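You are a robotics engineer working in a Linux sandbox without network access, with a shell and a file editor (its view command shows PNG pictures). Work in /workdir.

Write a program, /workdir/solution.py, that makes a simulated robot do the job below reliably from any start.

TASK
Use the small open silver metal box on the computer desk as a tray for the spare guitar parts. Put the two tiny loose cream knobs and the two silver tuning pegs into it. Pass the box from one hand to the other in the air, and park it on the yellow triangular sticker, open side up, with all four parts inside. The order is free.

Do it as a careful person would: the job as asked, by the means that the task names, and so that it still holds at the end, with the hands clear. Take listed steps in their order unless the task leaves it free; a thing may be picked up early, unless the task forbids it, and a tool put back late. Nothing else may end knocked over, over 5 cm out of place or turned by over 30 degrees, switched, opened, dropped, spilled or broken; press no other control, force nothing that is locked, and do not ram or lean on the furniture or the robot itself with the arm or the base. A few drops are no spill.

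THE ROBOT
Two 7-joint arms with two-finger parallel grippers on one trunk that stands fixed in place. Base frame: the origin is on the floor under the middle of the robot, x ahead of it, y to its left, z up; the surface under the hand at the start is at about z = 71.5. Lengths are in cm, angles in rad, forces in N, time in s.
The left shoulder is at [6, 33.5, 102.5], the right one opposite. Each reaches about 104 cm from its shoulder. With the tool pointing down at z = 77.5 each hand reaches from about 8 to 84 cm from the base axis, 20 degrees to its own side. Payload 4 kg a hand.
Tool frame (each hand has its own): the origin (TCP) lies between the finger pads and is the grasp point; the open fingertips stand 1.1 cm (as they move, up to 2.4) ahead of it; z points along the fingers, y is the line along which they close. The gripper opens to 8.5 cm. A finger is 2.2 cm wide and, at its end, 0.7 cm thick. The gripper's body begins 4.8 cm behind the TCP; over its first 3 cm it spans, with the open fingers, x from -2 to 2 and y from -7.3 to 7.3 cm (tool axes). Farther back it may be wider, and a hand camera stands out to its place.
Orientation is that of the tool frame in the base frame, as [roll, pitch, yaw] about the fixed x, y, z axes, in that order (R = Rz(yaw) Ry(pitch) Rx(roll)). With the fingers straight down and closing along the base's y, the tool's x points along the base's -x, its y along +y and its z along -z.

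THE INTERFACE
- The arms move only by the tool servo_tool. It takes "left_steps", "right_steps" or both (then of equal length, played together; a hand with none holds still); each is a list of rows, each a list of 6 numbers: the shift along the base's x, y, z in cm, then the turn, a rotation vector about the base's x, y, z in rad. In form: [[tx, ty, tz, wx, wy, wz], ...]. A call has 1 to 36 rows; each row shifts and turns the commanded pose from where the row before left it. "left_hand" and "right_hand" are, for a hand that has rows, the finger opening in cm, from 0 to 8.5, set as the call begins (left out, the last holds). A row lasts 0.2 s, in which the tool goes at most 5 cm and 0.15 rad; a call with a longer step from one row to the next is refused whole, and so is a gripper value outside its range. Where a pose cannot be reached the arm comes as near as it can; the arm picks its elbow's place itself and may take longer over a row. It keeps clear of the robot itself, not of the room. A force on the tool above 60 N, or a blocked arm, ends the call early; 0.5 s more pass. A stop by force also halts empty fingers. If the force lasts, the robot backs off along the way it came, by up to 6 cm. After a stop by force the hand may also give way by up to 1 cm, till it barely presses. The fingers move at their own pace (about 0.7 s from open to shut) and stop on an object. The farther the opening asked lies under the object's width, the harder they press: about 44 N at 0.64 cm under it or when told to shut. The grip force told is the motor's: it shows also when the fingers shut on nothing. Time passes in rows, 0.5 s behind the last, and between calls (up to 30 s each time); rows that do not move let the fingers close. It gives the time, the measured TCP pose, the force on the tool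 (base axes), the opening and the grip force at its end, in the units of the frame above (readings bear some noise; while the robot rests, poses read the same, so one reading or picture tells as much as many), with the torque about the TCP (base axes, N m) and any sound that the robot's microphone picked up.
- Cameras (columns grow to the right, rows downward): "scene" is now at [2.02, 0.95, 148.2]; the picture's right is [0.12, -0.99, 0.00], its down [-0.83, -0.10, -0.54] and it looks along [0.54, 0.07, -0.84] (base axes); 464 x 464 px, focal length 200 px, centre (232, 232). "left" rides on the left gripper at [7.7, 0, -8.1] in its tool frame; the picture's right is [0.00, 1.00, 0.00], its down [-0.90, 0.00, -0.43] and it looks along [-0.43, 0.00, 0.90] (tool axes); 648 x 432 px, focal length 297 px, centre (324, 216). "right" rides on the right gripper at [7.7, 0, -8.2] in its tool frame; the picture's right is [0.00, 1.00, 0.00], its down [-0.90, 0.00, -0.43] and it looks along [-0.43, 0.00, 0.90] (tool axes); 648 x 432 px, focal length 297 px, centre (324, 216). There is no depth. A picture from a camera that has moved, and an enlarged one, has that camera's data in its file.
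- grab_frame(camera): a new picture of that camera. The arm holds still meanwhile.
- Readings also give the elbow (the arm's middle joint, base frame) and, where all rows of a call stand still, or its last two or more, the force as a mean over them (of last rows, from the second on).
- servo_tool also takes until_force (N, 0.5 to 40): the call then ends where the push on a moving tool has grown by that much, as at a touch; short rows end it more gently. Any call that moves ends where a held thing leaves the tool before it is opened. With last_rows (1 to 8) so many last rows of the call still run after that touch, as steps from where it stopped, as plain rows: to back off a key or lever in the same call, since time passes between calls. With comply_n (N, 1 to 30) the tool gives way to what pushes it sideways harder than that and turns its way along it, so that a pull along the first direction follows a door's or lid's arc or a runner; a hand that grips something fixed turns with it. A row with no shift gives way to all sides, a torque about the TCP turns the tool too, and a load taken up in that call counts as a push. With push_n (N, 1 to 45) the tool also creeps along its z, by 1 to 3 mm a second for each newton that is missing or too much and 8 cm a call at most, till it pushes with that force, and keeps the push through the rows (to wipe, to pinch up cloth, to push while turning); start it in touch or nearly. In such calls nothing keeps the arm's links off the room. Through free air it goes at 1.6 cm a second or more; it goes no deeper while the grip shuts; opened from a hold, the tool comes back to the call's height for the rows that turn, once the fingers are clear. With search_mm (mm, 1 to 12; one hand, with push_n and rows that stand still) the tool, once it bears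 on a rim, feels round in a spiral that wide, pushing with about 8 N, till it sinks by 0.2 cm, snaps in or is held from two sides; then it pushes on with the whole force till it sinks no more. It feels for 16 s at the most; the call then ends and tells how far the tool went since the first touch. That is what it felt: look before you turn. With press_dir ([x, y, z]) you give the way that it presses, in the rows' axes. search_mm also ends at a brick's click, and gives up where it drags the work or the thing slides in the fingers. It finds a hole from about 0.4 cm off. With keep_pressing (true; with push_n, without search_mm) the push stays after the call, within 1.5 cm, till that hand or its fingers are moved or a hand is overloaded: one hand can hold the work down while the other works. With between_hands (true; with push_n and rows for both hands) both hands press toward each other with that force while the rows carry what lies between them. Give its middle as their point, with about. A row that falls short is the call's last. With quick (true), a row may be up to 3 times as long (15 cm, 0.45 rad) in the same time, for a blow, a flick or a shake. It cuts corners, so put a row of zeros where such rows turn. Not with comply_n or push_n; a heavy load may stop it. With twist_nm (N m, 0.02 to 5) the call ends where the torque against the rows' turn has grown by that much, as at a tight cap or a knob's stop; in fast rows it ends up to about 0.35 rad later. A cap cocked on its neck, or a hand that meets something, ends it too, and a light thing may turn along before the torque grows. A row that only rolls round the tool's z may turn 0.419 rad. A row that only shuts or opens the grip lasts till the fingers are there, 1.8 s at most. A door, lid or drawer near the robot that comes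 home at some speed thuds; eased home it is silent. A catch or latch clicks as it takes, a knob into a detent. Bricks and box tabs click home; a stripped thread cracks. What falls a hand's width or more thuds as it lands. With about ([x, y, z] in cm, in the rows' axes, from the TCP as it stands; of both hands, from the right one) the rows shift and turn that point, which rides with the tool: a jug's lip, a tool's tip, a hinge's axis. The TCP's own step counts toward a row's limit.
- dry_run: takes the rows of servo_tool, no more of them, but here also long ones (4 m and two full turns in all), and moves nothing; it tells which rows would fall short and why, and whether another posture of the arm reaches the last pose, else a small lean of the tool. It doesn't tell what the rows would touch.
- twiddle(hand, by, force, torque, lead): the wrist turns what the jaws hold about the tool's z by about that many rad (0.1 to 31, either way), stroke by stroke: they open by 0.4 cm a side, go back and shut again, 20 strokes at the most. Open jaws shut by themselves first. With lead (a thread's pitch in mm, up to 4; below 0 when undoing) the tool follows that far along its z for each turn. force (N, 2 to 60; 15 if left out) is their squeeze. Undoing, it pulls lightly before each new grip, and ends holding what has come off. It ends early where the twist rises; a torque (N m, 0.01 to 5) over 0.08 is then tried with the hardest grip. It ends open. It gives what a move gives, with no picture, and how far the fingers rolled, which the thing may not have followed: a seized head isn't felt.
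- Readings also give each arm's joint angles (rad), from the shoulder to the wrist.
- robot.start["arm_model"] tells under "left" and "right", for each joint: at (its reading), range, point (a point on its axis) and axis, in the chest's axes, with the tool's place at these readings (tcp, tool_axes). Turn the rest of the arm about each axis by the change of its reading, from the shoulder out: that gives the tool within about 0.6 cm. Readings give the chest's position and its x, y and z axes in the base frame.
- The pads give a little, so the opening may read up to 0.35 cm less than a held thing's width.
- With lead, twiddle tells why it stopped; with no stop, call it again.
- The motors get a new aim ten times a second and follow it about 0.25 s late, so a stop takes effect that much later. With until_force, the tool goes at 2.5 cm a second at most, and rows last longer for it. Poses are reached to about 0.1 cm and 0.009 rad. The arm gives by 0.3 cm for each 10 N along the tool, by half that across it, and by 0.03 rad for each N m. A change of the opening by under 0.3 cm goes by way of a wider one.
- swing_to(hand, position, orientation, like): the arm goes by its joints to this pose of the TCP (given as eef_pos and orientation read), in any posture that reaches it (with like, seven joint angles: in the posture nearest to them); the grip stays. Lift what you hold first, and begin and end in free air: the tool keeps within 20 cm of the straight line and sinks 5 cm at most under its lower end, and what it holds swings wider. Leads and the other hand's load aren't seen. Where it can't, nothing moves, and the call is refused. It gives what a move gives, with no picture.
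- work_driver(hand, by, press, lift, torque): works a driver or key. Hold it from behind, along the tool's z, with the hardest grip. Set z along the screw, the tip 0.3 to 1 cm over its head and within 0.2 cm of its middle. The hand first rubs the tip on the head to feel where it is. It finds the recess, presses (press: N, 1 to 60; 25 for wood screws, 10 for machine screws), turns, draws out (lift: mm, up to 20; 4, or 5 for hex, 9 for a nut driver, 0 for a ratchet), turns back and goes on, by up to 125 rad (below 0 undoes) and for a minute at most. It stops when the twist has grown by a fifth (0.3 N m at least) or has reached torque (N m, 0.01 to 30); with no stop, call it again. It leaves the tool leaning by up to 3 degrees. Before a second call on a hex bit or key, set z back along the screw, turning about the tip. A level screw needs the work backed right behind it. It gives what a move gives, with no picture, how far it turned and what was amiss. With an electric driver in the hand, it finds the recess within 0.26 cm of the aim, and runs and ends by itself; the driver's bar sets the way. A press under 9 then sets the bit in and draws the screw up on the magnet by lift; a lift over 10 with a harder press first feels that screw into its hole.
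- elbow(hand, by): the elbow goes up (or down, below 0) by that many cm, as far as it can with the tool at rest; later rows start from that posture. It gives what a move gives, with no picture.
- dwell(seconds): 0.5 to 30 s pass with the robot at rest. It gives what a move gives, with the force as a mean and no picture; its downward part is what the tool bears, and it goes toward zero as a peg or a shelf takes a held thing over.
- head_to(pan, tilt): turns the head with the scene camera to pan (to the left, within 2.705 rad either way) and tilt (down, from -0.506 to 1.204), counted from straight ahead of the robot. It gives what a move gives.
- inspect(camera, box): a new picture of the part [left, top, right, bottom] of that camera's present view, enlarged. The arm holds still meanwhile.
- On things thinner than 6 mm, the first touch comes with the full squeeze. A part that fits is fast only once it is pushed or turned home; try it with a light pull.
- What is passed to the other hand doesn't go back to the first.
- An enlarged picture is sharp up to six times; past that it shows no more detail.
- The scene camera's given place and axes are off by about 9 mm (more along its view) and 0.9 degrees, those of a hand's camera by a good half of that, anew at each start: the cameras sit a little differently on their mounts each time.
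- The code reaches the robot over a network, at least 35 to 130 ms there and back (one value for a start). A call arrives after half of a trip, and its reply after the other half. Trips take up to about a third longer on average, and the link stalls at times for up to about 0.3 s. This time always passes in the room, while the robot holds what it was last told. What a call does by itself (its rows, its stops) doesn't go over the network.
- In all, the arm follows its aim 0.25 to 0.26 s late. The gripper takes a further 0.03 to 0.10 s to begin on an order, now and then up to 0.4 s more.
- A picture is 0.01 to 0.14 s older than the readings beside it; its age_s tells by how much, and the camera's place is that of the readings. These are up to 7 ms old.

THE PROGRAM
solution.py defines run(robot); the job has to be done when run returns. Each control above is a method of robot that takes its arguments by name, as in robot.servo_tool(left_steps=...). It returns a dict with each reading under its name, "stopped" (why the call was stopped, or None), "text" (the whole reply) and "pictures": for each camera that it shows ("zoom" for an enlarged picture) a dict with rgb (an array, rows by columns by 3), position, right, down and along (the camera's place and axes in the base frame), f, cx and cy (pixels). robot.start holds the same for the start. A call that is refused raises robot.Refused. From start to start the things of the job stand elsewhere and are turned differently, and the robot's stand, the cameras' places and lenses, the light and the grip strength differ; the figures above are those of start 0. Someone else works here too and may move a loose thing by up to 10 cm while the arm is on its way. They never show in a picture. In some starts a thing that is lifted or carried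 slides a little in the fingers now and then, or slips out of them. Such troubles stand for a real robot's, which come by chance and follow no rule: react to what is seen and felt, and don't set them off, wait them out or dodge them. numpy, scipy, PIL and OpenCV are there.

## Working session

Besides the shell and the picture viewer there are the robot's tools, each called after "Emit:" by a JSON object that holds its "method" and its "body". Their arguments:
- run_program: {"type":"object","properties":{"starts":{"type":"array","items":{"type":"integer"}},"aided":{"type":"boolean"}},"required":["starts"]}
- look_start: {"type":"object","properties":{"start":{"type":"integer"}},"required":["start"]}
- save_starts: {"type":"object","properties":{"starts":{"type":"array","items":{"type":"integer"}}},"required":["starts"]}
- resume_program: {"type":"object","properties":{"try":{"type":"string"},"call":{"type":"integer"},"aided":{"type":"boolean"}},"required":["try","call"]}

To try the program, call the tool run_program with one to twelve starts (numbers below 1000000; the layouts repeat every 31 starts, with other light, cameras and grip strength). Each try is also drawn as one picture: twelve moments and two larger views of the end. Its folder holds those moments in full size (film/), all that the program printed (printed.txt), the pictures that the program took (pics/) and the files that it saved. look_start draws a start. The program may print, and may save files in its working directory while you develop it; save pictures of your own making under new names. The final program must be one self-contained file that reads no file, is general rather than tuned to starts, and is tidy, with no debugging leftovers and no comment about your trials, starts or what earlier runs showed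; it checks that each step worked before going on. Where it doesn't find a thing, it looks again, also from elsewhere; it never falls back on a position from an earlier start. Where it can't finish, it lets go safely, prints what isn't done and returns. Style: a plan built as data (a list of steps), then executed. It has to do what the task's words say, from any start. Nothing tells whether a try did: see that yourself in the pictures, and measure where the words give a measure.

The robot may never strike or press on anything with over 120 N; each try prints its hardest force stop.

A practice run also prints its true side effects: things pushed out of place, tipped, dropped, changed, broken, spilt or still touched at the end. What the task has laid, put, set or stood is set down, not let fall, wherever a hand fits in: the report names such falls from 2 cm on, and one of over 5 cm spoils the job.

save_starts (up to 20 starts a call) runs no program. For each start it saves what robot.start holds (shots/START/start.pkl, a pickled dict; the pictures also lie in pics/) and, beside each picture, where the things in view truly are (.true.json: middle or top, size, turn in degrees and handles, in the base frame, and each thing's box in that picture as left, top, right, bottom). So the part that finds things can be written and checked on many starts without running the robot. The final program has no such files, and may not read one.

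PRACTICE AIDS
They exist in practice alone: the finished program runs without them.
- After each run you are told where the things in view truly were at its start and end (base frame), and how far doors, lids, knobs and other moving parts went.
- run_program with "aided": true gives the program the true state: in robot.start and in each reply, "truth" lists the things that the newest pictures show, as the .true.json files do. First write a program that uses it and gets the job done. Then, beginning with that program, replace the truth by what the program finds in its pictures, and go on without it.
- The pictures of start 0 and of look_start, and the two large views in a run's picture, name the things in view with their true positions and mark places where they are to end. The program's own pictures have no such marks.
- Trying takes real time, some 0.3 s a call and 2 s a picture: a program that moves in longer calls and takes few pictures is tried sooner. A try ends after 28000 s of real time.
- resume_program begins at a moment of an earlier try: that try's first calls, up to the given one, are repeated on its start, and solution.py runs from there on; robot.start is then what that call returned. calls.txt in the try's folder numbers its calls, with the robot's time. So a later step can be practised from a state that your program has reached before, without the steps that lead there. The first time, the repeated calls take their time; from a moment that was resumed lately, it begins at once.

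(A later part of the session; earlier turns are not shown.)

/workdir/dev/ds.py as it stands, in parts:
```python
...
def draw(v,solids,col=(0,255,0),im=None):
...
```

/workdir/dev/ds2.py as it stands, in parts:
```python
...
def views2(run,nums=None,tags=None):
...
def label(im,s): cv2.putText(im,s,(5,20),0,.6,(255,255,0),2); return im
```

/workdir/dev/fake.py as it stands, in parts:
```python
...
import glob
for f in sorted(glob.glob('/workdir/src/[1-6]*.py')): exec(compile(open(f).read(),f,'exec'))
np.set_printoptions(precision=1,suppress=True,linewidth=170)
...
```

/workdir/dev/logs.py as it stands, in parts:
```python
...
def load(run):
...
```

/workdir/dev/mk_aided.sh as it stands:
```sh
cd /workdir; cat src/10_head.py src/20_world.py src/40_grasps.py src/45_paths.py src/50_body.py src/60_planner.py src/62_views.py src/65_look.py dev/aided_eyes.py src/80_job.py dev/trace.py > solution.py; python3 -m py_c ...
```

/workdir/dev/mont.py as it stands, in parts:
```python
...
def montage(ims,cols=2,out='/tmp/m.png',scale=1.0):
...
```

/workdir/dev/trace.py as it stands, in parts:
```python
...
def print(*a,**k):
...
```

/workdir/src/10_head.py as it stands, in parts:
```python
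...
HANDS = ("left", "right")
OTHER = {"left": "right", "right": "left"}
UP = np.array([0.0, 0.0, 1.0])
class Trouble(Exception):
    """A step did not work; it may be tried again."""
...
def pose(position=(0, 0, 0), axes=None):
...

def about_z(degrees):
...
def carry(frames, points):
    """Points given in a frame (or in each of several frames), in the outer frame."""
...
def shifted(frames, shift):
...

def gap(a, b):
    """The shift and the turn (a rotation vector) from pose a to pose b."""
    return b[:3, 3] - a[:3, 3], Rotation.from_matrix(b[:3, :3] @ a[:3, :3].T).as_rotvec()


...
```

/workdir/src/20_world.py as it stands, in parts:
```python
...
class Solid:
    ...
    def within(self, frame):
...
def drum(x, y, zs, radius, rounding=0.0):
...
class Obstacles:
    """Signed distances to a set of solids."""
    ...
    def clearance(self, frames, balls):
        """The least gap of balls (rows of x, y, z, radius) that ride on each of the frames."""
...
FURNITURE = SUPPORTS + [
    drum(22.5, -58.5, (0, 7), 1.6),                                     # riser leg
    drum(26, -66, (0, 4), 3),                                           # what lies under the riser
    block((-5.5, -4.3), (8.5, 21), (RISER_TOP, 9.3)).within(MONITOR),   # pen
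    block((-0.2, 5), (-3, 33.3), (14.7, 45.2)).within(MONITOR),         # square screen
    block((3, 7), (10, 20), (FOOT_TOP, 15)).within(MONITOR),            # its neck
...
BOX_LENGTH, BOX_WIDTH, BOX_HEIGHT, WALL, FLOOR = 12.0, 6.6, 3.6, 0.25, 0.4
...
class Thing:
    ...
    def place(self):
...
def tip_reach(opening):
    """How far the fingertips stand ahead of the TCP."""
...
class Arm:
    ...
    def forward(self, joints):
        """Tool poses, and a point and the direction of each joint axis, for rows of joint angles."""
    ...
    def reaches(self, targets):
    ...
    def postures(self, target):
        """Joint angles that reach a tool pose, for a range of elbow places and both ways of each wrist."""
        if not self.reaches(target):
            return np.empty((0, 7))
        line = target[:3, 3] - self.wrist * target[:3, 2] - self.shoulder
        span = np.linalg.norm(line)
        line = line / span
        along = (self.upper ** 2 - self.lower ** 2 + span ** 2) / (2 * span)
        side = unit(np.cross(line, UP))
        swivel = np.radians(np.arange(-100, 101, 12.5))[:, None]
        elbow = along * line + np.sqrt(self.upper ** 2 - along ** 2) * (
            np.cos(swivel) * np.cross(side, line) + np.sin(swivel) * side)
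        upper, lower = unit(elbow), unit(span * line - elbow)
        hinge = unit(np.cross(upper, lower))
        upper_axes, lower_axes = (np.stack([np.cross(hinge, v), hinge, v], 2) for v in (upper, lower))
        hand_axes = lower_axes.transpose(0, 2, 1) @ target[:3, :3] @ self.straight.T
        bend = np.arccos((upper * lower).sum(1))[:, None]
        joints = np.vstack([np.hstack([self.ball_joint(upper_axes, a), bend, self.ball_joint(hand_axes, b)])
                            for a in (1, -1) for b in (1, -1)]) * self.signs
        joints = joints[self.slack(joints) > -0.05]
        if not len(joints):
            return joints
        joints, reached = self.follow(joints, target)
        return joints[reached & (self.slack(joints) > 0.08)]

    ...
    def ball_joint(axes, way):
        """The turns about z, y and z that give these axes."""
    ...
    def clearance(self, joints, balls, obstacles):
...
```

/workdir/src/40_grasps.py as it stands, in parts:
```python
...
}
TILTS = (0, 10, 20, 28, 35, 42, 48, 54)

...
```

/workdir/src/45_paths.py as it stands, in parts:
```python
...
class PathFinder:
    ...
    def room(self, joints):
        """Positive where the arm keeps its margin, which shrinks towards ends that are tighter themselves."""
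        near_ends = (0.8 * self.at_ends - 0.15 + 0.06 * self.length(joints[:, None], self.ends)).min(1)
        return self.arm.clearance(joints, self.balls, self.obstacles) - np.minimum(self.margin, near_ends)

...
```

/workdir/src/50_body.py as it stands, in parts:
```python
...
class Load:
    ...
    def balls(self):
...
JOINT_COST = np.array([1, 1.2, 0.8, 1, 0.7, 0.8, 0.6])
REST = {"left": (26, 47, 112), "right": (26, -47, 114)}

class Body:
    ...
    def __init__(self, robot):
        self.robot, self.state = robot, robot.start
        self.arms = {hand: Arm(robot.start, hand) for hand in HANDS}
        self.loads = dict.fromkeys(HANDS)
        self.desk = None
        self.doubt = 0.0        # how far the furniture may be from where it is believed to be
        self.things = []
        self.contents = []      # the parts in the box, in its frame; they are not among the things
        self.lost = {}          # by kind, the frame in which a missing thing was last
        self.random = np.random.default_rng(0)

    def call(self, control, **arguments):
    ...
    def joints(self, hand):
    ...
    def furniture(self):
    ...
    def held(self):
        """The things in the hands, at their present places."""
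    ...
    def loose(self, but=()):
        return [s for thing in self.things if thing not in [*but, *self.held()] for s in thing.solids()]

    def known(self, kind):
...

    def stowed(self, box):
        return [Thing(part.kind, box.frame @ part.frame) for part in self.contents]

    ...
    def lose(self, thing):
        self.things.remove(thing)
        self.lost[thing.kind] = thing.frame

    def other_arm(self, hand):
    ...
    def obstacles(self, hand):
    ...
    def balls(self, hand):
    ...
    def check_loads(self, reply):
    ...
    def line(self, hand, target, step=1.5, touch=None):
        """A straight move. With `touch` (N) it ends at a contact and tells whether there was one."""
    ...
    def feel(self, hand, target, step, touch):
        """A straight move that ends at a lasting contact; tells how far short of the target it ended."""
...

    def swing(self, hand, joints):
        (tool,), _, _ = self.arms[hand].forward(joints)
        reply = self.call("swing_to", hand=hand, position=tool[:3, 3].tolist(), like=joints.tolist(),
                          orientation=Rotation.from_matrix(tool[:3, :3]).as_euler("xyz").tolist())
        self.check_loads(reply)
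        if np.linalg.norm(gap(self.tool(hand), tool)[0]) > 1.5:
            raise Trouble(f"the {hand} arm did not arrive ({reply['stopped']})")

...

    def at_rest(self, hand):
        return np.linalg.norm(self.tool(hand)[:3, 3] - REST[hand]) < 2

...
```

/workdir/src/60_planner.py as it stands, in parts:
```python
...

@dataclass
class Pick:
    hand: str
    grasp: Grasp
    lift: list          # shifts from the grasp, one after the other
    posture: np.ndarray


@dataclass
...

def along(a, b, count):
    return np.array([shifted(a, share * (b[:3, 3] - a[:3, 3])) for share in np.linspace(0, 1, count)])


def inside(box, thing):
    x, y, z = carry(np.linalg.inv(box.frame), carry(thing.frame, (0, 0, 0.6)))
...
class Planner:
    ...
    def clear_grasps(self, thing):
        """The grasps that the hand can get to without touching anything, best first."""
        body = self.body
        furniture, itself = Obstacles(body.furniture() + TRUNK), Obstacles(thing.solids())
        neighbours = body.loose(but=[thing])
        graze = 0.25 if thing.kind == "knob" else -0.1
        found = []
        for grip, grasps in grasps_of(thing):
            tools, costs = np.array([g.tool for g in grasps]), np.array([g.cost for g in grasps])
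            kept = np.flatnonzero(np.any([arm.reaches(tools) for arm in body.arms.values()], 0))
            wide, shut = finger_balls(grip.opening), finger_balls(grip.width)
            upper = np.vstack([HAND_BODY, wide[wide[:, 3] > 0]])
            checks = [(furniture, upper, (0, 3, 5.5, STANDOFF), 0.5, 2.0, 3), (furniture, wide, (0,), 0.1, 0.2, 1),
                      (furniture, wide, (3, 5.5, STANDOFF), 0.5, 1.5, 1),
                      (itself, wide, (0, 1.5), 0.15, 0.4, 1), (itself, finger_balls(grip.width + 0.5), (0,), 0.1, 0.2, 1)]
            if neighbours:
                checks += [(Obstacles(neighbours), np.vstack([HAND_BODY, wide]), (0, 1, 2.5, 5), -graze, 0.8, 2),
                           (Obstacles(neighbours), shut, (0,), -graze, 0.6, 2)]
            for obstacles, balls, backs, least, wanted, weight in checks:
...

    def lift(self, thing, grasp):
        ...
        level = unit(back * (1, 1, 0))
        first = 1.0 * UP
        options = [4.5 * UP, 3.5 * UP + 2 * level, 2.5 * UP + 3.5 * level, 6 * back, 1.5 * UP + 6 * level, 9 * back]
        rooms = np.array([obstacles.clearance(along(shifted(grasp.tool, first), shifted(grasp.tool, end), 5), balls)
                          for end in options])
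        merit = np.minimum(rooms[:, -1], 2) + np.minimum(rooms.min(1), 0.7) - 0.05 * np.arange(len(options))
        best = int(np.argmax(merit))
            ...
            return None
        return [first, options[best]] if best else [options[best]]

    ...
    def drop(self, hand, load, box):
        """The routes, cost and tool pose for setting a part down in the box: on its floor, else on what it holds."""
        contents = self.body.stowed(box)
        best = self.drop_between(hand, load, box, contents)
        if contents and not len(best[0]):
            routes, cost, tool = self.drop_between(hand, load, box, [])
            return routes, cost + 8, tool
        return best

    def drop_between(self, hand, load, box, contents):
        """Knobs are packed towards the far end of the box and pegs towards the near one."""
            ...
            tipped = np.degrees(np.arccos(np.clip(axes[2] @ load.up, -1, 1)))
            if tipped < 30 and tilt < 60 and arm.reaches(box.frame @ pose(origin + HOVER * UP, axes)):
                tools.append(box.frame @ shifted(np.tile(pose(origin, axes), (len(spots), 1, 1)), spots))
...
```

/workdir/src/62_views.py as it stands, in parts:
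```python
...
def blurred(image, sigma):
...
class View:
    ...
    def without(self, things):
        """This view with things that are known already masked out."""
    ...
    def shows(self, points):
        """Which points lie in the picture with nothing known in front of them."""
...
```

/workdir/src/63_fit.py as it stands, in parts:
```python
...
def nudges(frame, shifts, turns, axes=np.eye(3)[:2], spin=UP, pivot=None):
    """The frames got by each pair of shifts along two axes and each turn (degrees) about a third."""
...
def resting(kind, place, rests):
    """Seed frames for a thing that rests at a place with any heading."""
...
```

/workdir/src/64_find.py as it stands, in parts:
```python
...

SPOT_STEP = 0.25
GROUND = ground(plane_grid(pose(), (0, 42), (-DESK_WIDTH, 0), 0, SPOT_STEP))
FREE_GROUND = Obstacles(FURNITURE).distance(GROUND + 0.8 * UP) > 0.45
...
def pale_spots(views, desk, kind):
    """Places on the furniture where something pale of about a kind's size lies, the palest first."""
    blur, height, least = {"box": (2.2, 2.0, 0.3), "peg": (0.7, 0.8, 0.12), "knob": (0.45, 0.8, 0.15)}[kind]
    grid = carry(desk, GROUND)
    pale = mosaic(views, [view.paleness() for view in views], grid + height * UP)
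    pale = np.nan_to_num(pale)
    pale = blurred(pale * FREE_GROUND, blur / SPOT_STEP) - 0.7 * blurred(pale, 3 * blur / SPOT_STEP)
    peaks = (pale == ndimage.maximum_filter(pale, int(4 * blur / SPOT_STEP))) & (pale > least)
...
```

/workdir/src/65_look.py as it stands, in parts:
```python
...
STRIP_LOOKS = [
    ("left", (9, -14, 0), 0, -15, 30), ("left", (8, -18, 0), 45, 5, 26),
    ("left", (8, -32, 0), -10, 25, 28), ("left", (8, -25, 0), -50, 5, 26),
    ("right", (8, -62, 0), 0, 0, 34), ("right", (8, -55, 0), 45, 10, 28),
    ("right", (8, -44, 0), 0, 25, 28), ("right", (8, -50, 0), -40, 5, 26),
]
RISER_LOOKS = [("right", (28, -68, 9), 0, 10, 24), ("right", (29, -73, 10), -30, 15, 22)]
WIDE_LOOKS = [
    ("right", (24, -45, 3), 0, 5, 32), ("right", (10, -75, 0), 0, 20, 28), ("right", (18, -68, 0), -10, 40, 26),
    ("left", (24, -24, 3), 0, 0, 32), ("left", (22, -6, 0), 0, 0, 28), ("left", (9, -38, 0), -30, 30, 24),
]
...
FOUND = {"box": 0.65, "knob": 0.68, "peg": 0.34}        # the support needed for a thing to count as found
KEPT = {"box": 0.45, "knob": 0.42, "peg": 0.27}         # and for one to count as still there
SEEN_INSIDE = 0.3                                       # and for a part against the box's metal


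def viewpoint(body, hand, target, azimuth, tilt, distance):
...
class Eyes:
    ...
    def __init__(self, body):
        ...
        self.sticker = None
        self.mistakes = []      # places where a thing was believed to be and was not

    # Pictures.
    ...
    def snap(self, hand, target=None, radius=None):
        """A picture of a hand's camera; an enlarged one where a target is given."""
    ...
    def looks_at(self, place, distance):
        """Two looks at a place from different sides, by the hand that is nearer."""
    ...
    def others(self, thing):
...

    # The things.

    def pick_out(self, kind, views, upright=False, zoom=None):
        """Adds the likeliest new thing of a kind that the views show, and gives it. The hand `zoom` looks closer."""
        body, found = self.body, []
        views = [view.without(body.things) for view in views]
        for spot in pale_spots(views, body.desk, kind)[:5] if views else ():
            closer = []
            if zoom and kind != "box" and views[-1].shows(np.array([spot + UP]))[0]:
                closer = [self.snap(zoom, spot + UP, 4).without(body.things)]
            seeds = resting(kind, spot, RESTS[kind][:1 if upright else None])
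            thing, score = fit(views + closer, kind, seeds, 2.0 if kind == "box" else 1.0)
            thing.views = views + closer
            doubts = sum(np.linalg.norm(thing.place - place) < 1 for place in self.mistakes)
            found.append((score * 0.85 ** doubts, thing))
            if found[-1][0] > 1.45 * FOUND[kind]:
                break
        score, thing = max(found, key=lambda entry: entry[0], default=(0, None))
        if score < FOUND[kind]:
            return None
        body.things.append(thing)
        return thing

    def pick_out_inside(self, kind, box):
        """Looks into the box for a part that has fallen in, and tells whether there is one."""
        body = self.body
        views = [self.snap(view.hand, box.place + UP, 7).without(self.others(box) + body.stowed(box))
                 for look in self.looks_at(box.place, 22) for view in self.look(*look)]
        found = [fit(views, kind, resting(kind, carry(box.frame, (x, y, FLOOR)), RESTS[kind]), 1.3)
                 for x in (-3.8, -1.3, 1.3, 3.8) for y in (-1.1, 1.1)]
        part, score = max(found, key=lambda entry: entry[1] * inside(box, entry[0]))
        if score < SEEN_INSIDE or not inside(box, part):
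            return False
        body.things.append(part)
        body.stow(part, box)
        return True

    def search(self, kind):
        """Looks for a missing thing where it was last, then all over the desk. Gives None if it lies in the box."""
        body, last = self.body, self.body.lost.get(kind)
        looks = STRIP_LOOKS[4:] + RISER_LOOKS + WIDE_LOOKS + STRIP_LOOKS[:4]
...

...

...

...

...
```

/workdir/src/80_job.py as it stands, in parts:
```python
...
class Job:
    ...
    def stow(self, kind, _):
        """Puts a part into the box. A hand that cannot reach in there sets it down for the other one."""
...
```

```bash
cd /workdir && ls runs; for r in runs/00[3-7]_*; do echo "$r: $(grep -h -i "shut to\|no longer\|moved\b" $r/printed.txt | grep -v check_load | cut -c1-110 | head -3 | tr '\n' '|')"; done; grep -h -A0 "False" runs/007_*/trace.txt | grep "  check " | head -20
```

```text
003_start0
004_start0
005_start0
006_start1
006_start2
006_start3
006_start5
007_start1
007_start10
007_start16
007_start24
007_start3
007_start4
008_start16
runs/003_start0: 
runs/004_start0: 
runs/005_start0:   moved knob [ 69.8 -36.1  81.4] [86.7 -7.6 71. ] 100|
runs/006_start1: 
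runs/006_start2: 
runs/006_start3: trouble (put the first peg into the box): the right hand shut to 0.00 cm at the peg|trouble (put the first peg into the box): the peg is no longer where it was seen|
runs/006_start5: 
runs/007_start1: trouble in 'pass the box from the right hand to the left': the right hand shut to 0.28 cm at the box|trouble in 'pass the box from the right hand to the left': the box is no longer where it was seen|
runs/007_start10: 
runs/007_start16: trouble in 'park the box on the sticker': swing_to was refused: it found no way there; nothing moved|trouble in 'park the box on the sticker': swing_to was refused: it found no way there; nothing moved|trouble in 'put the first knob into the box': swing_to was refused: it found no way there; nothing moved|
runs/007_start24: 
runs/007_start3: 
runs/007_start4: trouble in 'put the second knob into the box': the right hand shut to 0.00 cm at the knob|trouble in 'put the second knob into the box': swing_to was refused: it found no way there; nothing moved|trouble in 'put the second peg into the box': the peg is no longer where it was seen|
  check #47 [0.24] box False [  4.21 -38.33   0.  ] err[-5.06 -6.82  0.  ] yaw-0 lean0/0 0s
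  check #208 [0.06] peg False [ 11.48 -23.26   0.  ] err[ 8.75 -0.68 -0.  ] yaw-6 lean0/0 0s
  check #140 [0.29] box False [ 8.63 -4.79  0.1 ] err[-0.07 -0.09  0.  ] yaw-0 lean0/0 0s
  check #229 [0.17] knob False [ 30.29 -76.09   9.9 ] err[-4.21  3.01  0.  ] lean0/0 0s
  check #289 [0.21] peg False [ 28.71 -51.13   4.38] err[16.79  2.17  2.3 ] yaw-126 lean113/0 0s
  check #343 [0.26] peg False [38.98 -2.8   0.  ] err[30.88  1.8  -0.5 ] yaw-2 lean0/0 0s
```

```bash
cd /workdir/dev && export OMP_NUM_THREADS=1 && cat > t26.py <<'E'
exec(open('ds2.py').read())
V=views2('007_start4',nums=[236,238,242])
I=[]
for v in V:
    im=draw(v,[FURNITURE[i].within(v.desk) for i in (4,8,9)])
    I.append(label(im,f'{v.n} {v.tag}'))
V=views2('007_start4',nums=[239,240,243])
I+=[v.rgb[...,::-1] for v in V]
montage(I,2,'/tmp/m1.png',1.0)
E
python3 t26.py
```

```text
(no output)
```

View /tmp/m1.png

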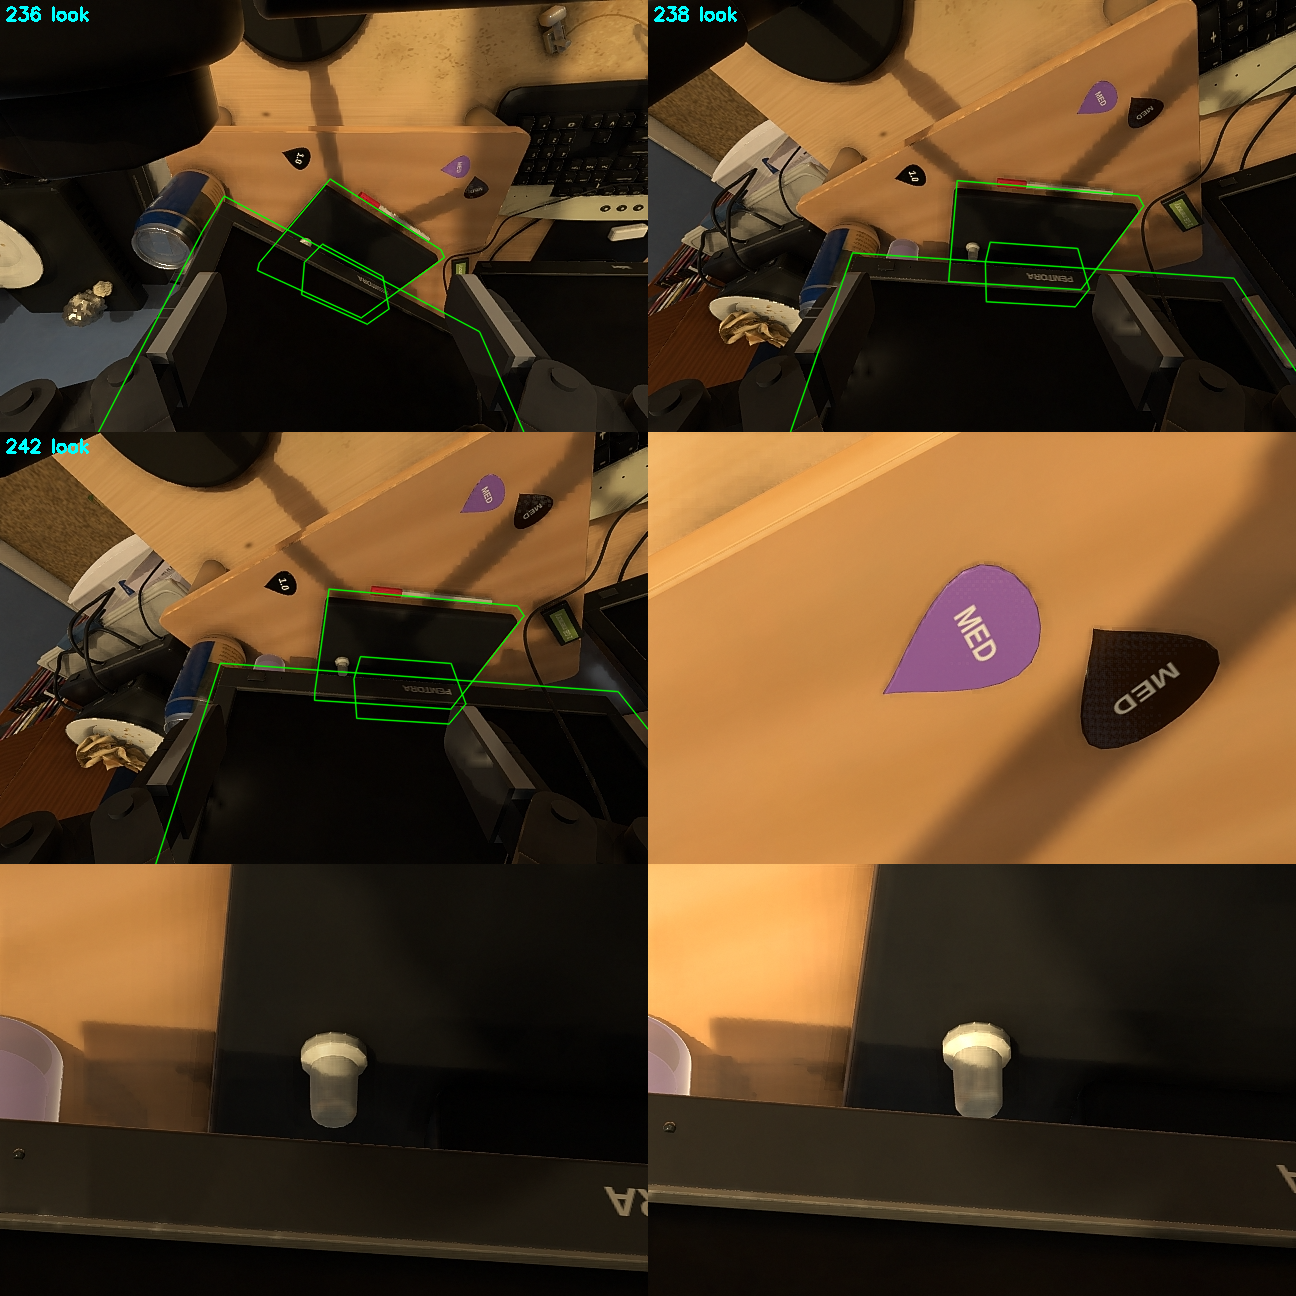

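```bash
cd /workdir && cut -c1-150 runs/007_start4/trace.txt | awk '/#9[0-9] /,/#175 /' | cut -c1-130 | grep -v "swing" | head -60; echo; cut -c1-150 runs/007_start3/trace.txt | grep -B12 -A6 "blocked" | head -40
```

```text
    #90 t197.1 servo l [ 7.47 -5.59  2.98] az-134 t0 w8.54 F0.9  
    #91 t198.5 servo l [ 7.47 -5.64  3.  ] az51 t0 w6.6 F0.7  
    #92 t200.3 servo l [ 7.44 -5.47  7.49] az-139 t1 w6.6 F1.8  
  check_load #93 [0.92] box moved[0.46 0.   0.64] err[-0.27 -0.16  0.75] yaw0 lean11/1 0s
  check_load #99 [0.88] box moved[-0.12 -0.    0.02] err[0.17 0.21 0.65] yaw0 lean0/10 0s
    #100 t215.6 servo l [ 8.71 -4.57  5.01] az-131 t10 w6.6 F1.2  
    #101 t217.6 servo l [ 8.73 -4.62  3.88] az-131 t10 w6.6 F0.7  STOP ose now lies on the row's line, as far along as the tool go
    #102 t218.8 servo l [ 8.71 -4.6   3.86] az-132 t10 w6.6 F1.0  STOP ose now lies on the row's line, as far along as the tool go
    #103 t220.2 servo l [ 8.83 -4.79  7.36] az-132 t11 w6.6 F1.2  
trouble in 'park the box on the sticker': something is under the box
  check_load #105 [1.03] box moved[-0.6   0.   -0.59] err[-0.03 -0.03  0.06] yaw-0 lean9/10 0s
  check_load #107 [0.94] box moved[ 0.44 -0.    0.59] err[0.12 0.08 0.63] yaw-0 lean7/2 0s
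  check_load #109 [1.0] box moved[-0.43  0.   -0.45] err[-0.03 -0.07  0.18] yaw-1 lean6/9 0s
    #110 t227.5 servo l [ 8.85 -4.52  5.38] az-136 t3 w6.6 F1.8  
    #111 t230.4 servo l [ 8.87 -4.49  3.17] az-136 t3 w6.6 F1.2  STOP ose now lies on the row's line, as far along as the tool got
    #112 t231.5 servo l [ 8.82 -4.53  3.2 ] az-128 t3 w6.6 F1.3  STOP ose now lies on the row's line, as far along as the tool got
    #113 t232.9 servo l [ 8.82 -4.53  3.19] az-128 t3 w8.51 F0.4  
    #114 t234.9 servo l [ 9.24 -4.21 11.24] az-128 t3 w8.51 F0.6  
  check #115 [1.5, 1.5] box True [ 8.63 -4.79  0.1 ] err[-0.07 -0.09  0.  ] yaw-0 lean0/0 0s
    #121 t257.0 servo r [ 25.73 -68.82  18.19] az-50 t48 w2.99 F1.3  
  check #122 [1.23, 1.01] knob True [ 30.43 -74.38   9.9 ] err[-0.07  0.02  0.  ] lean0/0 0s
    #123 t258.8 servo r [ 27.81 -71.21  15.68] az-50 t48 w2.99 F1.2  
    #124 t261.0 servo r [ 29.45 -73.31  12.75] az-50 t48 w2.99 F0.9  
    #125 t262.3 servo r [ 29.46 -73.27  12.83] az-50 t48 w1.04 F1.3  
    #126 t263.4 servo r [ 29.65 -73.42  13.78] az-50 t48 w1.01 F0.4  
    #127 t265.0 servo r [ 28.25 -71.76  16.42] az-50 t48 w1.01 F0.3  
  check_load #128 [0.26] knob moved[-0.4   0.44 -0.05] err[-0.52  0.61 -0.1 ] lean1/2 0s
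  check #140 [0.29] box False [ 8.63 -4.79  0.1 ] err[-0.07 -0.09  0.  ] yaw-0 lean0/0 0s
  pick_out #142 [0.51] box NONE [array([34., -7.,  0.])] 0s
  pick_out #149 [0.72, 0.27, 0.38] box NONE [array([ 9., -5.,  0.]), array([35., -4.,  0.]), array([ 19., -30.,   3.])] 2s
trouble in 'put the first knob into the box': no free way for the arm
  check_load #159 [0.39] knob moved[-0.47  0.52  0.19] err[-0.95  0.22  0.15] lean0/0 0s
    #160 t346.4 servo r [  7.77 -27.74   5.45] az-11 t48 w1.01 F0.6  
    #161 t349.5 servo r [  7.74 -27.72   2.95] az-12 t48 w1.01 F1.0  STOP ose now lies on the row's line, as far along as the tool
    #162 t350.7 servo r [  7.77 -27.72   2.95] az-12 t48 w1.01 F1.3  STOP ose now lies on the row's line, as far along as the tool
    #163 t352.1 servo r [  7.66 -27.72   2.97] az-12 t48 w2.95 F1.3  
    #164 t354.0 servo r [  1.81 -26.55   8.31] az-12 t48 w2.95 F1.2  
  check #165 [1.15, 1.14] knob True [  9.3  -28.19   0.  ] err[ 0.   -0.09  0.  ] lean0/0 0s
  pick_out #167 [0.95] box [  7.43 -13.85   0.  ] err[ 0.03 -0.05  0.  ] yaw-0 lean0/0 1s
  check #173 [1.39, 1.12] box True [  7.42 -13.87   0.  ] err[ 0.02 -0.07  0.  ] yaw-1 lean0/0 1s
    #174 t374.1 servo l [  6.93 -14.54   7.03] az46 t10 w8.51 F1.0  
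    #175 t376.6 servo l [  7.41 -13.72   3.02] az46 t10 w8.51 F1.3  

    #42 t112.6 swing r [  1.49 -22.32   7.72] az-5 t20 w6.62 F2.2  
    #43 t114.4 swing r [  5.49 -19.89   8.93] az11 t32 w6.62 F1.5  
    #44 t115.3 swing r [  5.93 -19.59   9.14] az13 t33 w6.62 F2.1  
    #45 t119.2 swing r [  6.71 -15.62   9.5 ] az60 t45 w6.62 F1.6  
  check_load #46 [0.72] box moved[-0.34 -0.   -0.09] err[ 0.81  1.49 -2.59] yaw0 lean2/25 0s
    #47 t126.0 swing l [ 6.06  1.76 27.16] az-96 t8 w8.52 F0.3  
    #48 t129.7 swing l [10.76 -8.68 16.63] az-122 t11 w8.52 F0.7  
  check_load #49 [1.13] box moved[-1.06 -0.    2.56] err[-0.05 -0.04 -0.1 ] yaw0 lean24/25 0s
    #50 t132.3 servo l [  8.25 -12.92  15.15] az60 t14 w8.52 F0.9  
    #51 t134.2 servo l [  8.53 -12.46  13.25] az61 t13 w8.52 F2.5  STOP ose now lies on the row's line, as far along as the tool got
    #52 t135.4 servo l [  8.55 -12.53  12.93] az60 t13 w8.52 F1.4  STOP ose now lies on the row's line, as far along as the tool got
    #53 t137.2 servo l [  7.62 -14.1   20.77] az60 t14 w8.52 F0.7  
trouble in 'pass the box from the right hand to the left': the left hand was blocked at the box
    #54 t140.2 swing l [-9.11  7.02 40.46] az-42 t0 w8.52 F0.9  
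    #55 t142.6 swing r [  3.68 -18.73   6.4 ] az61 t39 w6.62 F1.1  
    #56 t145.6 swing r [  2.26 -23.76   5.69] az47 t24 w6.62 F1.0  
    #57 t147.4 swing r [  2.58 -20.95   5.97] az48 t19 w6.62 F1.9  
    #58 t148.4 swing r [  6.93 -19.04   9.02] az46 t21 w6.62 F1.8  
  check_load #59 [0.66] box moved[ 0.56  0.   -0.89] err[ 0.4   0.45 -1.01] yaw0 lean7/1 0s
```

```bash
cd /workdir/dev && export OMP_NUM_THREADS=1 && cut -c1-110 ../runs/007_start4/trace.txt | awk '/#137 /,/#158 /' && cat > t26.py <<'E'
exec(open('ds2.py').read())
V=views2('007_start4',nums=range(140,150))
I=[label(v.rgb[...,::-1].copy(),f'{v.n} {v.tag} {v.hand}') for v in V]
montage(I,3,'/tmp/m1.png',.7)
E
python3 t26.py
```

```text
    #137 t285.5 swing r [ 13.05 -13.2    6.68] az35 t38 w1.01 F1.3  
    #138 t287.5 swing r [12.8  -7.17  9.86] az43 t45 w1.01 F0.7  
    #139 t288.6 swing r [10.41 -2.8   9.16] az48 t48 w1.01 F0.8  
  check #140 [0.29] box False [ 8.63 -4.79  0.1 ] err[-0.07 -0.09  0.  ] yaw-0 lean0/0 0s
  pick_out #142 [0.51] box NONE [array([34., -7.,  0.])] 0s
    #143 t295.2 swing l [-17.06  19.14  27.02] az82 t54 w8.51 F1.3  
    #144 t298.4 swing l [-7.02 -9.02 11.25] az15 t40 w8.51 F1.0  
    #146 t302.7 swing l [-8.76 -5.54  2.17] az-4 t16 w8.51 F1.0  
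    #147 t305.7 swing l [-7.31 -1.15  9.69] az-52 t7 w8.51 F0.5  
    #148 t307.7 swing l [-0.64  0.65 21.12] az-31 t10 w8.51 F0.8  
  pick_out #149 [0.72, 0.27, 0.38] box NONE [array([ 9., -5.,  0.]), array([35., -4.,  0.]), array([ 19., -30.
    #150 t312.5 swing l [-8.75 -7.1  20.77] az-15 t23 w8.51 F0.4  
    #151 t313.6 swing l [-10.06  -8.92  20.84] az-15 t25 w8.51 F0.6  
trouble in 'put the first knob into the box': no free way for the arm
    #153 t328.2 swing l [-33.79   7.01  40.53] az90 t0 w8.51 F1.1  
    #154 t333.2 swing r [ 6.75 -6.59  7.15] az39 t38 w1.01 F0.9  
    #155 t335.1 swing r [  3.79 -10.98   6.28] az21 t33 w1.01 F1.3  
    #156 t336.7 swing r [  3.78 -15.36   6.66] az7 t35 w1.01 F1.0  
    #157 t341.3 swing r [  4.46 -21.85   6.88] az-5 t40 w1.01 F1.0  
    #158 t345.0 swing r [  7.79 -27.76   8.03] az-12 t48 w1.01 F1.6  
```

View /tmp/m1.png

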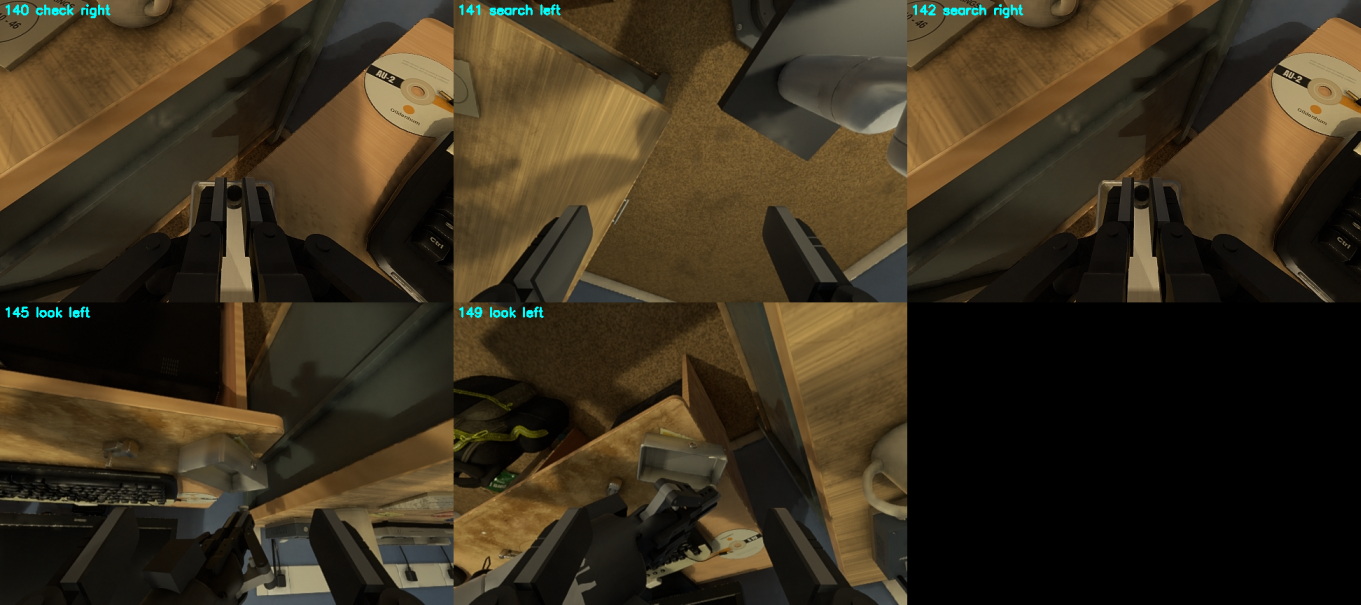

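```bash
cd /workdir && grep -B3 "check_stowed" runs/007_start3/trace.txt | cut -c1-140; grep -h "check_stowed" runs/007_start{10,24}/trace.txt | cut -c1-140; cat /tmp/fk/*.txt | grep -o "takes [a-z]* w[0-9.]* az *-*[0-9]* t *[0-9]*F\?" | awk '{print $2,$3,$NF}' | sed 's/ t/ /' | sort | uniq -c | sort -k2,2 -k1,1nr | awk '{printf "%s %s %s %s; ",$1,$2,$3,$4}'; echo; python3 - <<'E'
import pickle
print([ (round(s['left_joint angles'][1],2),round(s['right_joint angles'][1],2)) for s in (pickle.load(open(f'/workdir/shots/{n}/start.pkl','rb')) for n in range(0,31,2))])
E
```

```text
    #111 t241.1 servo r [ 5.25 -4.05  3.82] az64 t40 w1.03 F0.9  
    #112 t242.3 servo r [ 5.21 -4.    3.75] az63 t40 w1.71 F0.4  
    #113 t244.4 servo r [ 5.29 -4.05  8.82] az63 t40 w1.71 F1.4  
  check_stowed #114 [0.44] knob seen=True [-3.68  0.11  0.56] err[ 0.01 -0.14  0.15] lean8/0 0s
--
    #145 t299.5 servo r [ 4.35 -5.73  3.79] az63 t35 w1.06 F0.6  
    #146 t300.6 servo r [ 4.35 -5.74  3.81] az64 t35 w1.78 F1.0  
    #147 t302.6 servo r [ 4.39 -5.87  8.7 ] az63 t35 w1.78 F0.9  
  check_stowed #148 [0.37] knob seen=True [-0.93 -0.08  0.55] err[-0.19 -0.58  0.15] lean0/0 0s
--
    #167 t340.4 servo l [ 2.23 -9.34  5.13] az154 t28 w0.61 F1.5  
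    #168 t341.6 servo l [ 2.21 -9.34  5.13] az154 t28 w1.28 F1.0  
    #169 t343.6 servo l [ 2.19 -9.33 10.13] az153 t28 w1.28 F0.3  
  check_stowed #170 [0.23, 0.32] peg seen=True [3.53 1.03 2.75] err[ 1.2  -0.81 -0.52] yaw-159 lean156/0 1s
--
    #205 t419.8 servo l [ 2.67 -7.47  6.42] az-132 t15 w0.57 F0.6  STOP ose now lies on the row's line, as far along as the tool got
    #206 t420.9 servo l [ 2.67 -7.47  6.42] az-132 t15 w1.27 F0.8  
    #207 t422.9 servo l [ 2.6  -7.51 11.02] az-132 t15 w1.27 F1.5  
  check_stowed #208 [0.55] peg seen=True [ 2.49 -1.3   1.68] err[ 0.05 -0.19 -0.13] yaw1 lean5/10 0s
  check_stowed #101 [0.27, 0.26] knob seen=False [-3.96  0.01  0.7 ] err[ 0.04 -0.03  0.32] lean9/0 0s
  check_stowed #133 [0.44] knob seen=True [-1.59  0.15  0.45] err[ 0.03 -0.15  0.11] lean1/0 0s
  check_stowed #149 [0.25, 0.53] peg seen=True [ 3.42 -1.6   1.28] err[-1.4   0.06 -0.49] yaw-1 lean90/0 1s
  check_stowed #171 [0.19, 0.45] peg seen=True [ 0.17 -0.57  1.81] err[ 1.29  0.23 -0.59] yaw79 lean113/0 1s
  check_stowed #111 [0.48] knob seen=True [-3.64 -0.2   0.55] err[-0.23 -0.16  0.14] lean8/0 0s
  check_stowed #147 [0.37] knob seen=True [-1.11 -0.13  0.53] err[-0.07 -0.11  0.13] lean0/0 0s
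  check_stowed #167 [0.67] peg seen=True [ 3.48 -0.17  0.51] err[-0.15  0.03  0.11] yaw-0 lean0/0 0s
  check_stowed #209 [0.37] peg seen=True [1.21 1.37 0.55] err[ 0.56 -0.68  0.15] yaw1 lean2/0 0s
24 box w6.6 20; 10 box w6.6 28; 8 box w6.6 10; 3 box w6.6 35; 1 box w0.25 28; 1 box w0.25 35; 1 box w6.6 0; 24 knob w1.1 35; 23 knob w1.1 48; 1 knob w1.1 42; 18 peg w0.6 0; 7 peg w0.6 20; 6 peg w0.6 35; 5 peg w0.6 28; 4 peg w0.6 10; 4 peg w0.6 42; 3 peg w0.6 48; 1 peg w0.6 54; 
[(0.36, 0.35), (0.49, 0.49), (0.36, 0.58), (0.35, 0.59), (0.33, 0.56), (0.57, 0.3), (0.24, 0.53), (0.47, 0.08), (0.64, 0.07), (0.41, 0.57), (0.25, 0.54), (0.54, 0.09), (0.6, 0.58), (0.41, 0.33), (0.32, 0.4), (0.4, 0.08)]
```

```bash
cd /workdir && cp -r src /tmp/src_007 && python3 - <<'E'
import re
def sub(f,a,b,n=1):
    p='/workdir/src/'+f+'.py'; s=open(p).read(); assert s.count(a)>=1,(f,a); assert n!=1 or s.count(a)==1,(f,a,s.count(a)); open(p,'w').write(s.replace(a,b))
# one shoulder branch
sub('20_world','''for a range of elbow places and both ways of each wrist."""''','''for a range of elbow places and both ways of the wrist."""''')
sub('20_world','''        joints = np.vstack([np.hstack([self.ball_joint(upper_axes, a), bend, self.ball_joint(hand_axes, b)])
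                            for a in (1, -1) for b in (1, -1)]) * self.signs''','''        joints = np.vstack([np.hstack([self.ball_joint(upper_axes, self.signs[1]), bend, self.ball_joint(hand_axes, way)])
                            for way in (1, -1)]) * self.signs''')
sub('40_grasps','TILTS = (0, 10, 20, 28, 35, 42, 48, 54)','TILTS = (0, 10, 20, 28, 35, 42, 48, 54, 60, 65, 69, 73)')
sub('45_paths','(0.8 * self.at_ends - 0.15 + 0.06','(self.at_ends - 0.2 * abs(self.at_ends) - 0.15 + 0.06')
# body
sub('50_body','self.lost = {}          # by kind, the frame in which a missing thing was last','self.lost = []          # things as they were last believed to be, before they went missing')
sub('50_body','''        return [s for thing in self.things if thing not in [*but, *self.held()] for s in thing.solids()]
''','''        """The things that lie about. A missing box may be anywhere round its last place."""
        solids = [s for thing in self.things if thing not in [*but, *self.held()] for s in thing.solids()]
        if not self.known("box"):
            heights = self.desk[2, 3] + np.array([0, BOX_HEIGHT])
            solids += [drum(*box.place[:2], heights, STRAY + BOX_LENGTH / 2) for box in self.missing("box")[:1]]
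        return solids
''')
sub('50_body','''    def stowed(self, box):''','''    def missing(self, kind):
        return [thing for thing in reversed(self.lost) if thing.kind == kind]

    def stowed(self, box):''')
sub('50_body','self.lost[thing.kind] = thing.frame','self.lost.append(thing)')
sub('50_body','''REST = {"left"''','''STRAY = 12.0        # how far a thing may go when it is moved or falls
REST = {"left"''')
sub('50_body','''    def swing(self, hand, joints):
        (tool,), _, _ = self.arms[hand].forward(joints)
        reply = self.call("swing_to", hand=hand, position=tool[:3, 3].tolist(), like=joints.tolist(),
                          orientation=Rotation.from_matrix(tool[:3, :3]).as_euler("xyz").tolist())
        self.check_loads(reply)
''','''    def swing(self, hand, joints, halvings=3):
        """A move by the joints. If it is refused, it is made in halves, and the shortest piece as a guarded line."""
        (tool,), _, _ = self.arms[hand].forward(joints)
        try:
            reply = self.call("swing_to", hand=hand, position=tool[:3, 3].tolist(), like=joints.tolist(),
                              orientation=Rotation.from_matrix(tool[:3, :3]).as_euler("xyz").tolist())
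        except Trouble:
            if halvings:
                self.swing(hand, (self.joints(hand) + joints) / 2, halvings - 1)
                self.swing(hand, joints, halvings - 1)
            elif self.feel(hand, tool, step=1.0, touch=6) > 1.5:
                raise
            return
        self.check_loads(reply)
''')
sub('50_body','''    def at_rest(self, hand):''','''    def rise(self, hand, height):
        """Takes a hand straight up, as far towards a height over the desk as there is room."""
        tool = self.tool(hand)
        track = along(tool, shifted(tool, max(self.desk[2, 3] + height - tool[2, 3], 0) * UP), 9)
        room = Obstacles(self.furniture() + self.other_arm(hand)).clearance(track, self.balls(hand))
        free = np.logical_and.accumulate((room >= min(room[0], 1)) & self.arms[hand].reaches(track))
        if free.any() and track[free][-1, 2, 3] > tool[2, 3] + 0.5:
            self.line(hand, track[free][-1])

    def at_rest(self, hand):''')
a='''def along(a, b, count):
    return np.array([shifted(a, share * (b[:3, 3] - a[:3, 3])) for share in np.linspace(0, 1, count)])


'''
sub('60_planner',a,'')
sub('10_head','def gap(a, b):',a.replace('count):\n','count):\n    """Poses with the axes of a, evenly spaced from its place to that of b."""\n')+'def gap(a, b):')
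sub('60_planner','''        neighbours = body.loose(but=[thing])
''','''        neighbours = body.loose(but=[thing])
        if thing.kind == "box":
            neighbours += [s for part in body.stowed(thing) for s in part.solids()]
''')
sub('60_planner','''        first = 1.0 * UP
        options = [4.5 * UP, 3.5 * UP + 2 * level, 2.5 * UP + 3.5 * level, 6 * back, 1.5 * UP + 6 * level, 9 * back]
        rooms = np.array([obstacles.clearance(along(shifted(grasp.tool, first), shifted(grasp.tool, end), 5), balls)
                          for end in options])
''','''        options = [(UP, 4.5 * UP), (UP, 3.5 * UP + 2 * level), (UP, 2.5 * UP + 3.5 * level), (UP, 6 * back),
                   (UP, 1.5 * UP + 6 * level), (UP, 9 * back), (back, 9 * back)]
        rooms = np.array([obstacles.clearance(along(shifted(grasp.tool, first), shifted(grasp.tool, end), 6), balls)
                          for first, end in options])
''')
sub('60_planner','return [first, options[best]] if best else [options[best]]','return options[best] if best else options[best][1:]')
sub('60_planner','lift: list          #','lift: tuple         #')
sub('60_planner','''        contents = self.body.stowed(box)
        best = self.drop_between(hand, load, box, contents)
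        if contents and not len(best[0]):
            routes, cost, tool = self.drop_between(hand, load, box, [])
            return routes, cost + 8, tool
        return best

    def drop_between(self, hand, load, box, contents):''','''        contents = self.body.stowed(box)
        for avoided, tipping, extra in ((contents, (0, 30), 0), (contents, (30, 80), 0), ([], (0, 30), 30)):
            routes, cost, tool = self.drop_between(hand, load, box, avoided, tipping)
            if len(routes):
                break
        return routes, cost + extra, tool

    def drop_between(self, hand, load, box, contents, tipping):''')
sub('60_planner','if tipped < 30 and tilt < 60 and arm','if tipping[0] <= tipped < tipping[1] and tilt < 60 and arm')
sub('60_planner','''@dataclass
class Meeting:
    """A pass of the box: the giver's posture, and the taker's grasp in the box's frame."""
    posture: np.ndarray
    grasp: Grasp


''','')
# finding
sub('64_find','''    pale = blurred(pale * FREE_GROUND, blur / SPOT_STEP)''','''    zone = FREE_GROUND & (GROUND[..., 0] < depth)
    pale = blurred(pale * zone, blur / SPOT_STEP)''')
sub('64_find','''    blur, height, least = {"box": (2.2, 2.0, 0.3), "peg": (0.7, 0.8, 0.12), "knob": (0.45, 0.8, 0.15)}[kind]
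''','''    blur, height, least, depth = SPOTS[kind]
''')
sub('64_find','SPOT_STEP = 0.25\n','''# For each kind: the size and the height of its pale spot, the least paleness, and how far back on the desk it is sought.
SPOTS = {"box": (2.2, 2.0, 0.3, 30), "peg": (0.7, 0.8, 0.12, 27), "knob": (0.45, 0.8, 0.15, 42)}
SPOT_STEP = 0.25
''')
p='/workdir/src/65_look.py'; s=open(p).read()
s=s.replace('''        self.mistakes = []      # places where a thing was believed to be and was not
''','')
s=s.replace('''SEEN_INSIDE = 0.3                                       # and for a part against the box's metal
''','''SEEN_INSIDE = 0.3                                       # and for a part against the box's metal
SEEN_HELD = 0.8                                         # and for the box in a hand
''')
s=s[:s.index('    # The things.')]+'''    # The things.

    def pick_out(self, kind, views, upright=False, zoom=None, near=None):
        """Adds the likeliest new thing of a kind that the views show, and gives it. The hand `zoom` looks closer."""
        body, found = self.body, []
        views = [view.without(body.things) for view in views]
        spots = pale_spots(views, body.desk, kind) if views else ()
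        for spot in [spot for spot in spots if near is None or np.linalg.norm((spot - near)[:2]) < STRAY + 2][:5]:
            closer = []
            if zoom and kind != "box" and views[-1].shows(np.array([spot + UP]))[0]:
                closer = [self.snap(zoom, spot + UP, 4).without(body.things)]
            seeds = resting(kind, spot, RESTS[kind][:1 if upright else None])
            thing, score = fit(views + closer, kind, seeds, 2.0 if kind == "box" else 1.0)
            thing.views = views + closer
            doubts = sum(np.linalg.norm(thing.place - missed.place) < 1 for missed in body.missing(kind))
            found.append((score * 0.9 ** doubts, thing))
            if found[-1][0] > 1.45 * FOUND[kind]:
                break
        score, thing = max(found, key=lambda entry: entry[0], default=(0, None))
        if score < FOUND[kind]:
            return None
        body.things.append(thing)
        return thing

    def pick_out_inside(self, kind, box):
        """Looks into the box for a part that has fallen in, and tells whether there is one."""
        body = self.body
        views = [self.snap(view.hand, box.place + UP, 7).without(self.others(box) + body.stowed(box))
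                 for look in self.looks_at(box.place, 22) for view in self.look(*look)]
        found = [fit(views, kind, resting(kind, carry(box.frame, (x, y, FLOOR)), RESTS[kind]), 1.3)
                 for x in (-3.8, -1.3, 1.3, 3.8) for y in (-1.1, 1.1)]
        part, score = max(found, key=lambda entry: entry[1] * inside(box, entry[0]))
        if score < SEEN_INSIDE or not inside(box, part):
            return False
        body.things.append(part)
        body.stow(part, box)
        return True

    def search(self, kind):
        """Looks for a missing thing round its last places, then all over the desk. Gives None if it lies in the box."""
        body, missed = self.body, self.body.missing(kind)[:2]
        looks = STRIP_LOOKS[4:] + RISER_LOOKS + WIDE_LOOKS + STRIP_LOOKS[:4]
        rounds = [(looks[i:i + 2], None) for i in range(0, len(looks), 2)]
        boxes = body.known("box")
        if missed:
            last = missed[0].place
            rounds.sort(key=lambda entry: np.linalg.norm(carry(body.desk, entry[0][0][1]) - last))
            rounds = [(self.looks_at(thing.place, 30), thing.place) for thing in missed] + rounds
            boxes = [box for box in boxes if np.linalg.norm((last - box.place)[:2]) < STRAY]
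        for hand in HANDS:
            body.rise(hand, 10)
        for number, (pair, near) in enumerate(rounds):
            views = [view for look in pair for view in self.look(*look)]
            thing = views and self.pick_out(kind, views, zoom=views[-1].hand, near=near)
            if thing:
                if kind == "box" and missed and thing.frame[:3, 0] @ missed[0].frame[:3, 0] < 0:
                    thing.frame = thing.frame @ pose(axes=about_z(180))
                return thing
            if number == len(rounds) - 1 and boxes and self.pick_out_inside(kind, boxes[0]):
                return None
        raise Trouble(f"the {kind} was not found")

    def find(self, kind):
        """The box, or the next part of a kind to be taken; None if that turns out to lie in the box."""
        thing = max(self.body.known(kind), key=lambda thing: thing.place[1], default=None)
        return thing if thing and (thing.views or self.confirm(thing)) else self.search(kind)

    def check(self, hand, thing):
        """Tells whether a thing is still there, and corrects its place or counts it as lost; None if it is hidden."""
        body, kind = self.body, thing.kind
        view = self.snap(hand) if kind == "box" else self.snap(hand, carry(thing.frame, UP), 4)
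        if view.shows(carry(thing.frame, CLOUDS[kind][0][0]) + 0.3 * UP).mean() < 0.3:
            return None
        view = view.without(self.others(thing))
        seeds = nudges(thing.frame, [0], (0, -8, 8), pivot=carry(thing.frame, UP))
        seen, score = fit([view], kind, list(seeds), 1.2)
        if score < KEPT[kind]:
            body.lose(thing)
            return False
        unmoved = np.linalg.norm(carry(seen.frame, UP) - carry(thing.frame, UP)) < 0.7
        thing.views = (thing.views[-8:] if unmoved else []) + [view]
        thing.frame = fit(thing.views, kind, [seen.frame], 0.3)[0].frame
        return True

    def confirm(self, thing, hand=None):
        """Checks a thing from where a hand is; if that shows too little, from other places."""
        there = self.check(hand, thing) if hand else None
        for look in reversed(self.looks_at(thing.place, 28 if thing.kind == "box" else 22)):
            for view in self.look(*look) if there is None else ():
                there = self.check(view.hand, thing)
        return there is not False

    def check_box_in(self, holder):
        """Corrects the box's place between the pads, where it may have slid or turned, by the other hand's camera."""
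        load, tool = self.body.loads[holder], self.body.tool(holder)
        freedom = {"axes": tool[:3, [0, 2]].T, "spin": tool[:3, 1], "pivot": carry(tool, (0, 0, tip_reach(load.width) - 1))}
        seeds = nudges(tool @ load.frame, [0], range(-28, 29, 7), **freedom)
        seen, score = fit([self.snap(OTHER[holder])], "box", list(seeds), 2.5, **freedom)
        if score > SEEN_HELD:
            load.frame = np.linalg.inv(tool) @ seen.frame
            load.up = load.frame[:3, 2]

    def check_stowed(self, hand, part, box):
        """Looks whether a part lies where it was let go, and keeps the view if it shows that."""
        view = self.snap(hand, carry(part.frame, UP), 4).without(self.body.stowed(box))
        part.views = [view] if fit([view], part.kind, [part.frame], 0.3)[1] > SEEN_INSIDE else []


'''
open(p,'w').write(s)
E
```

```text
(no output)
```

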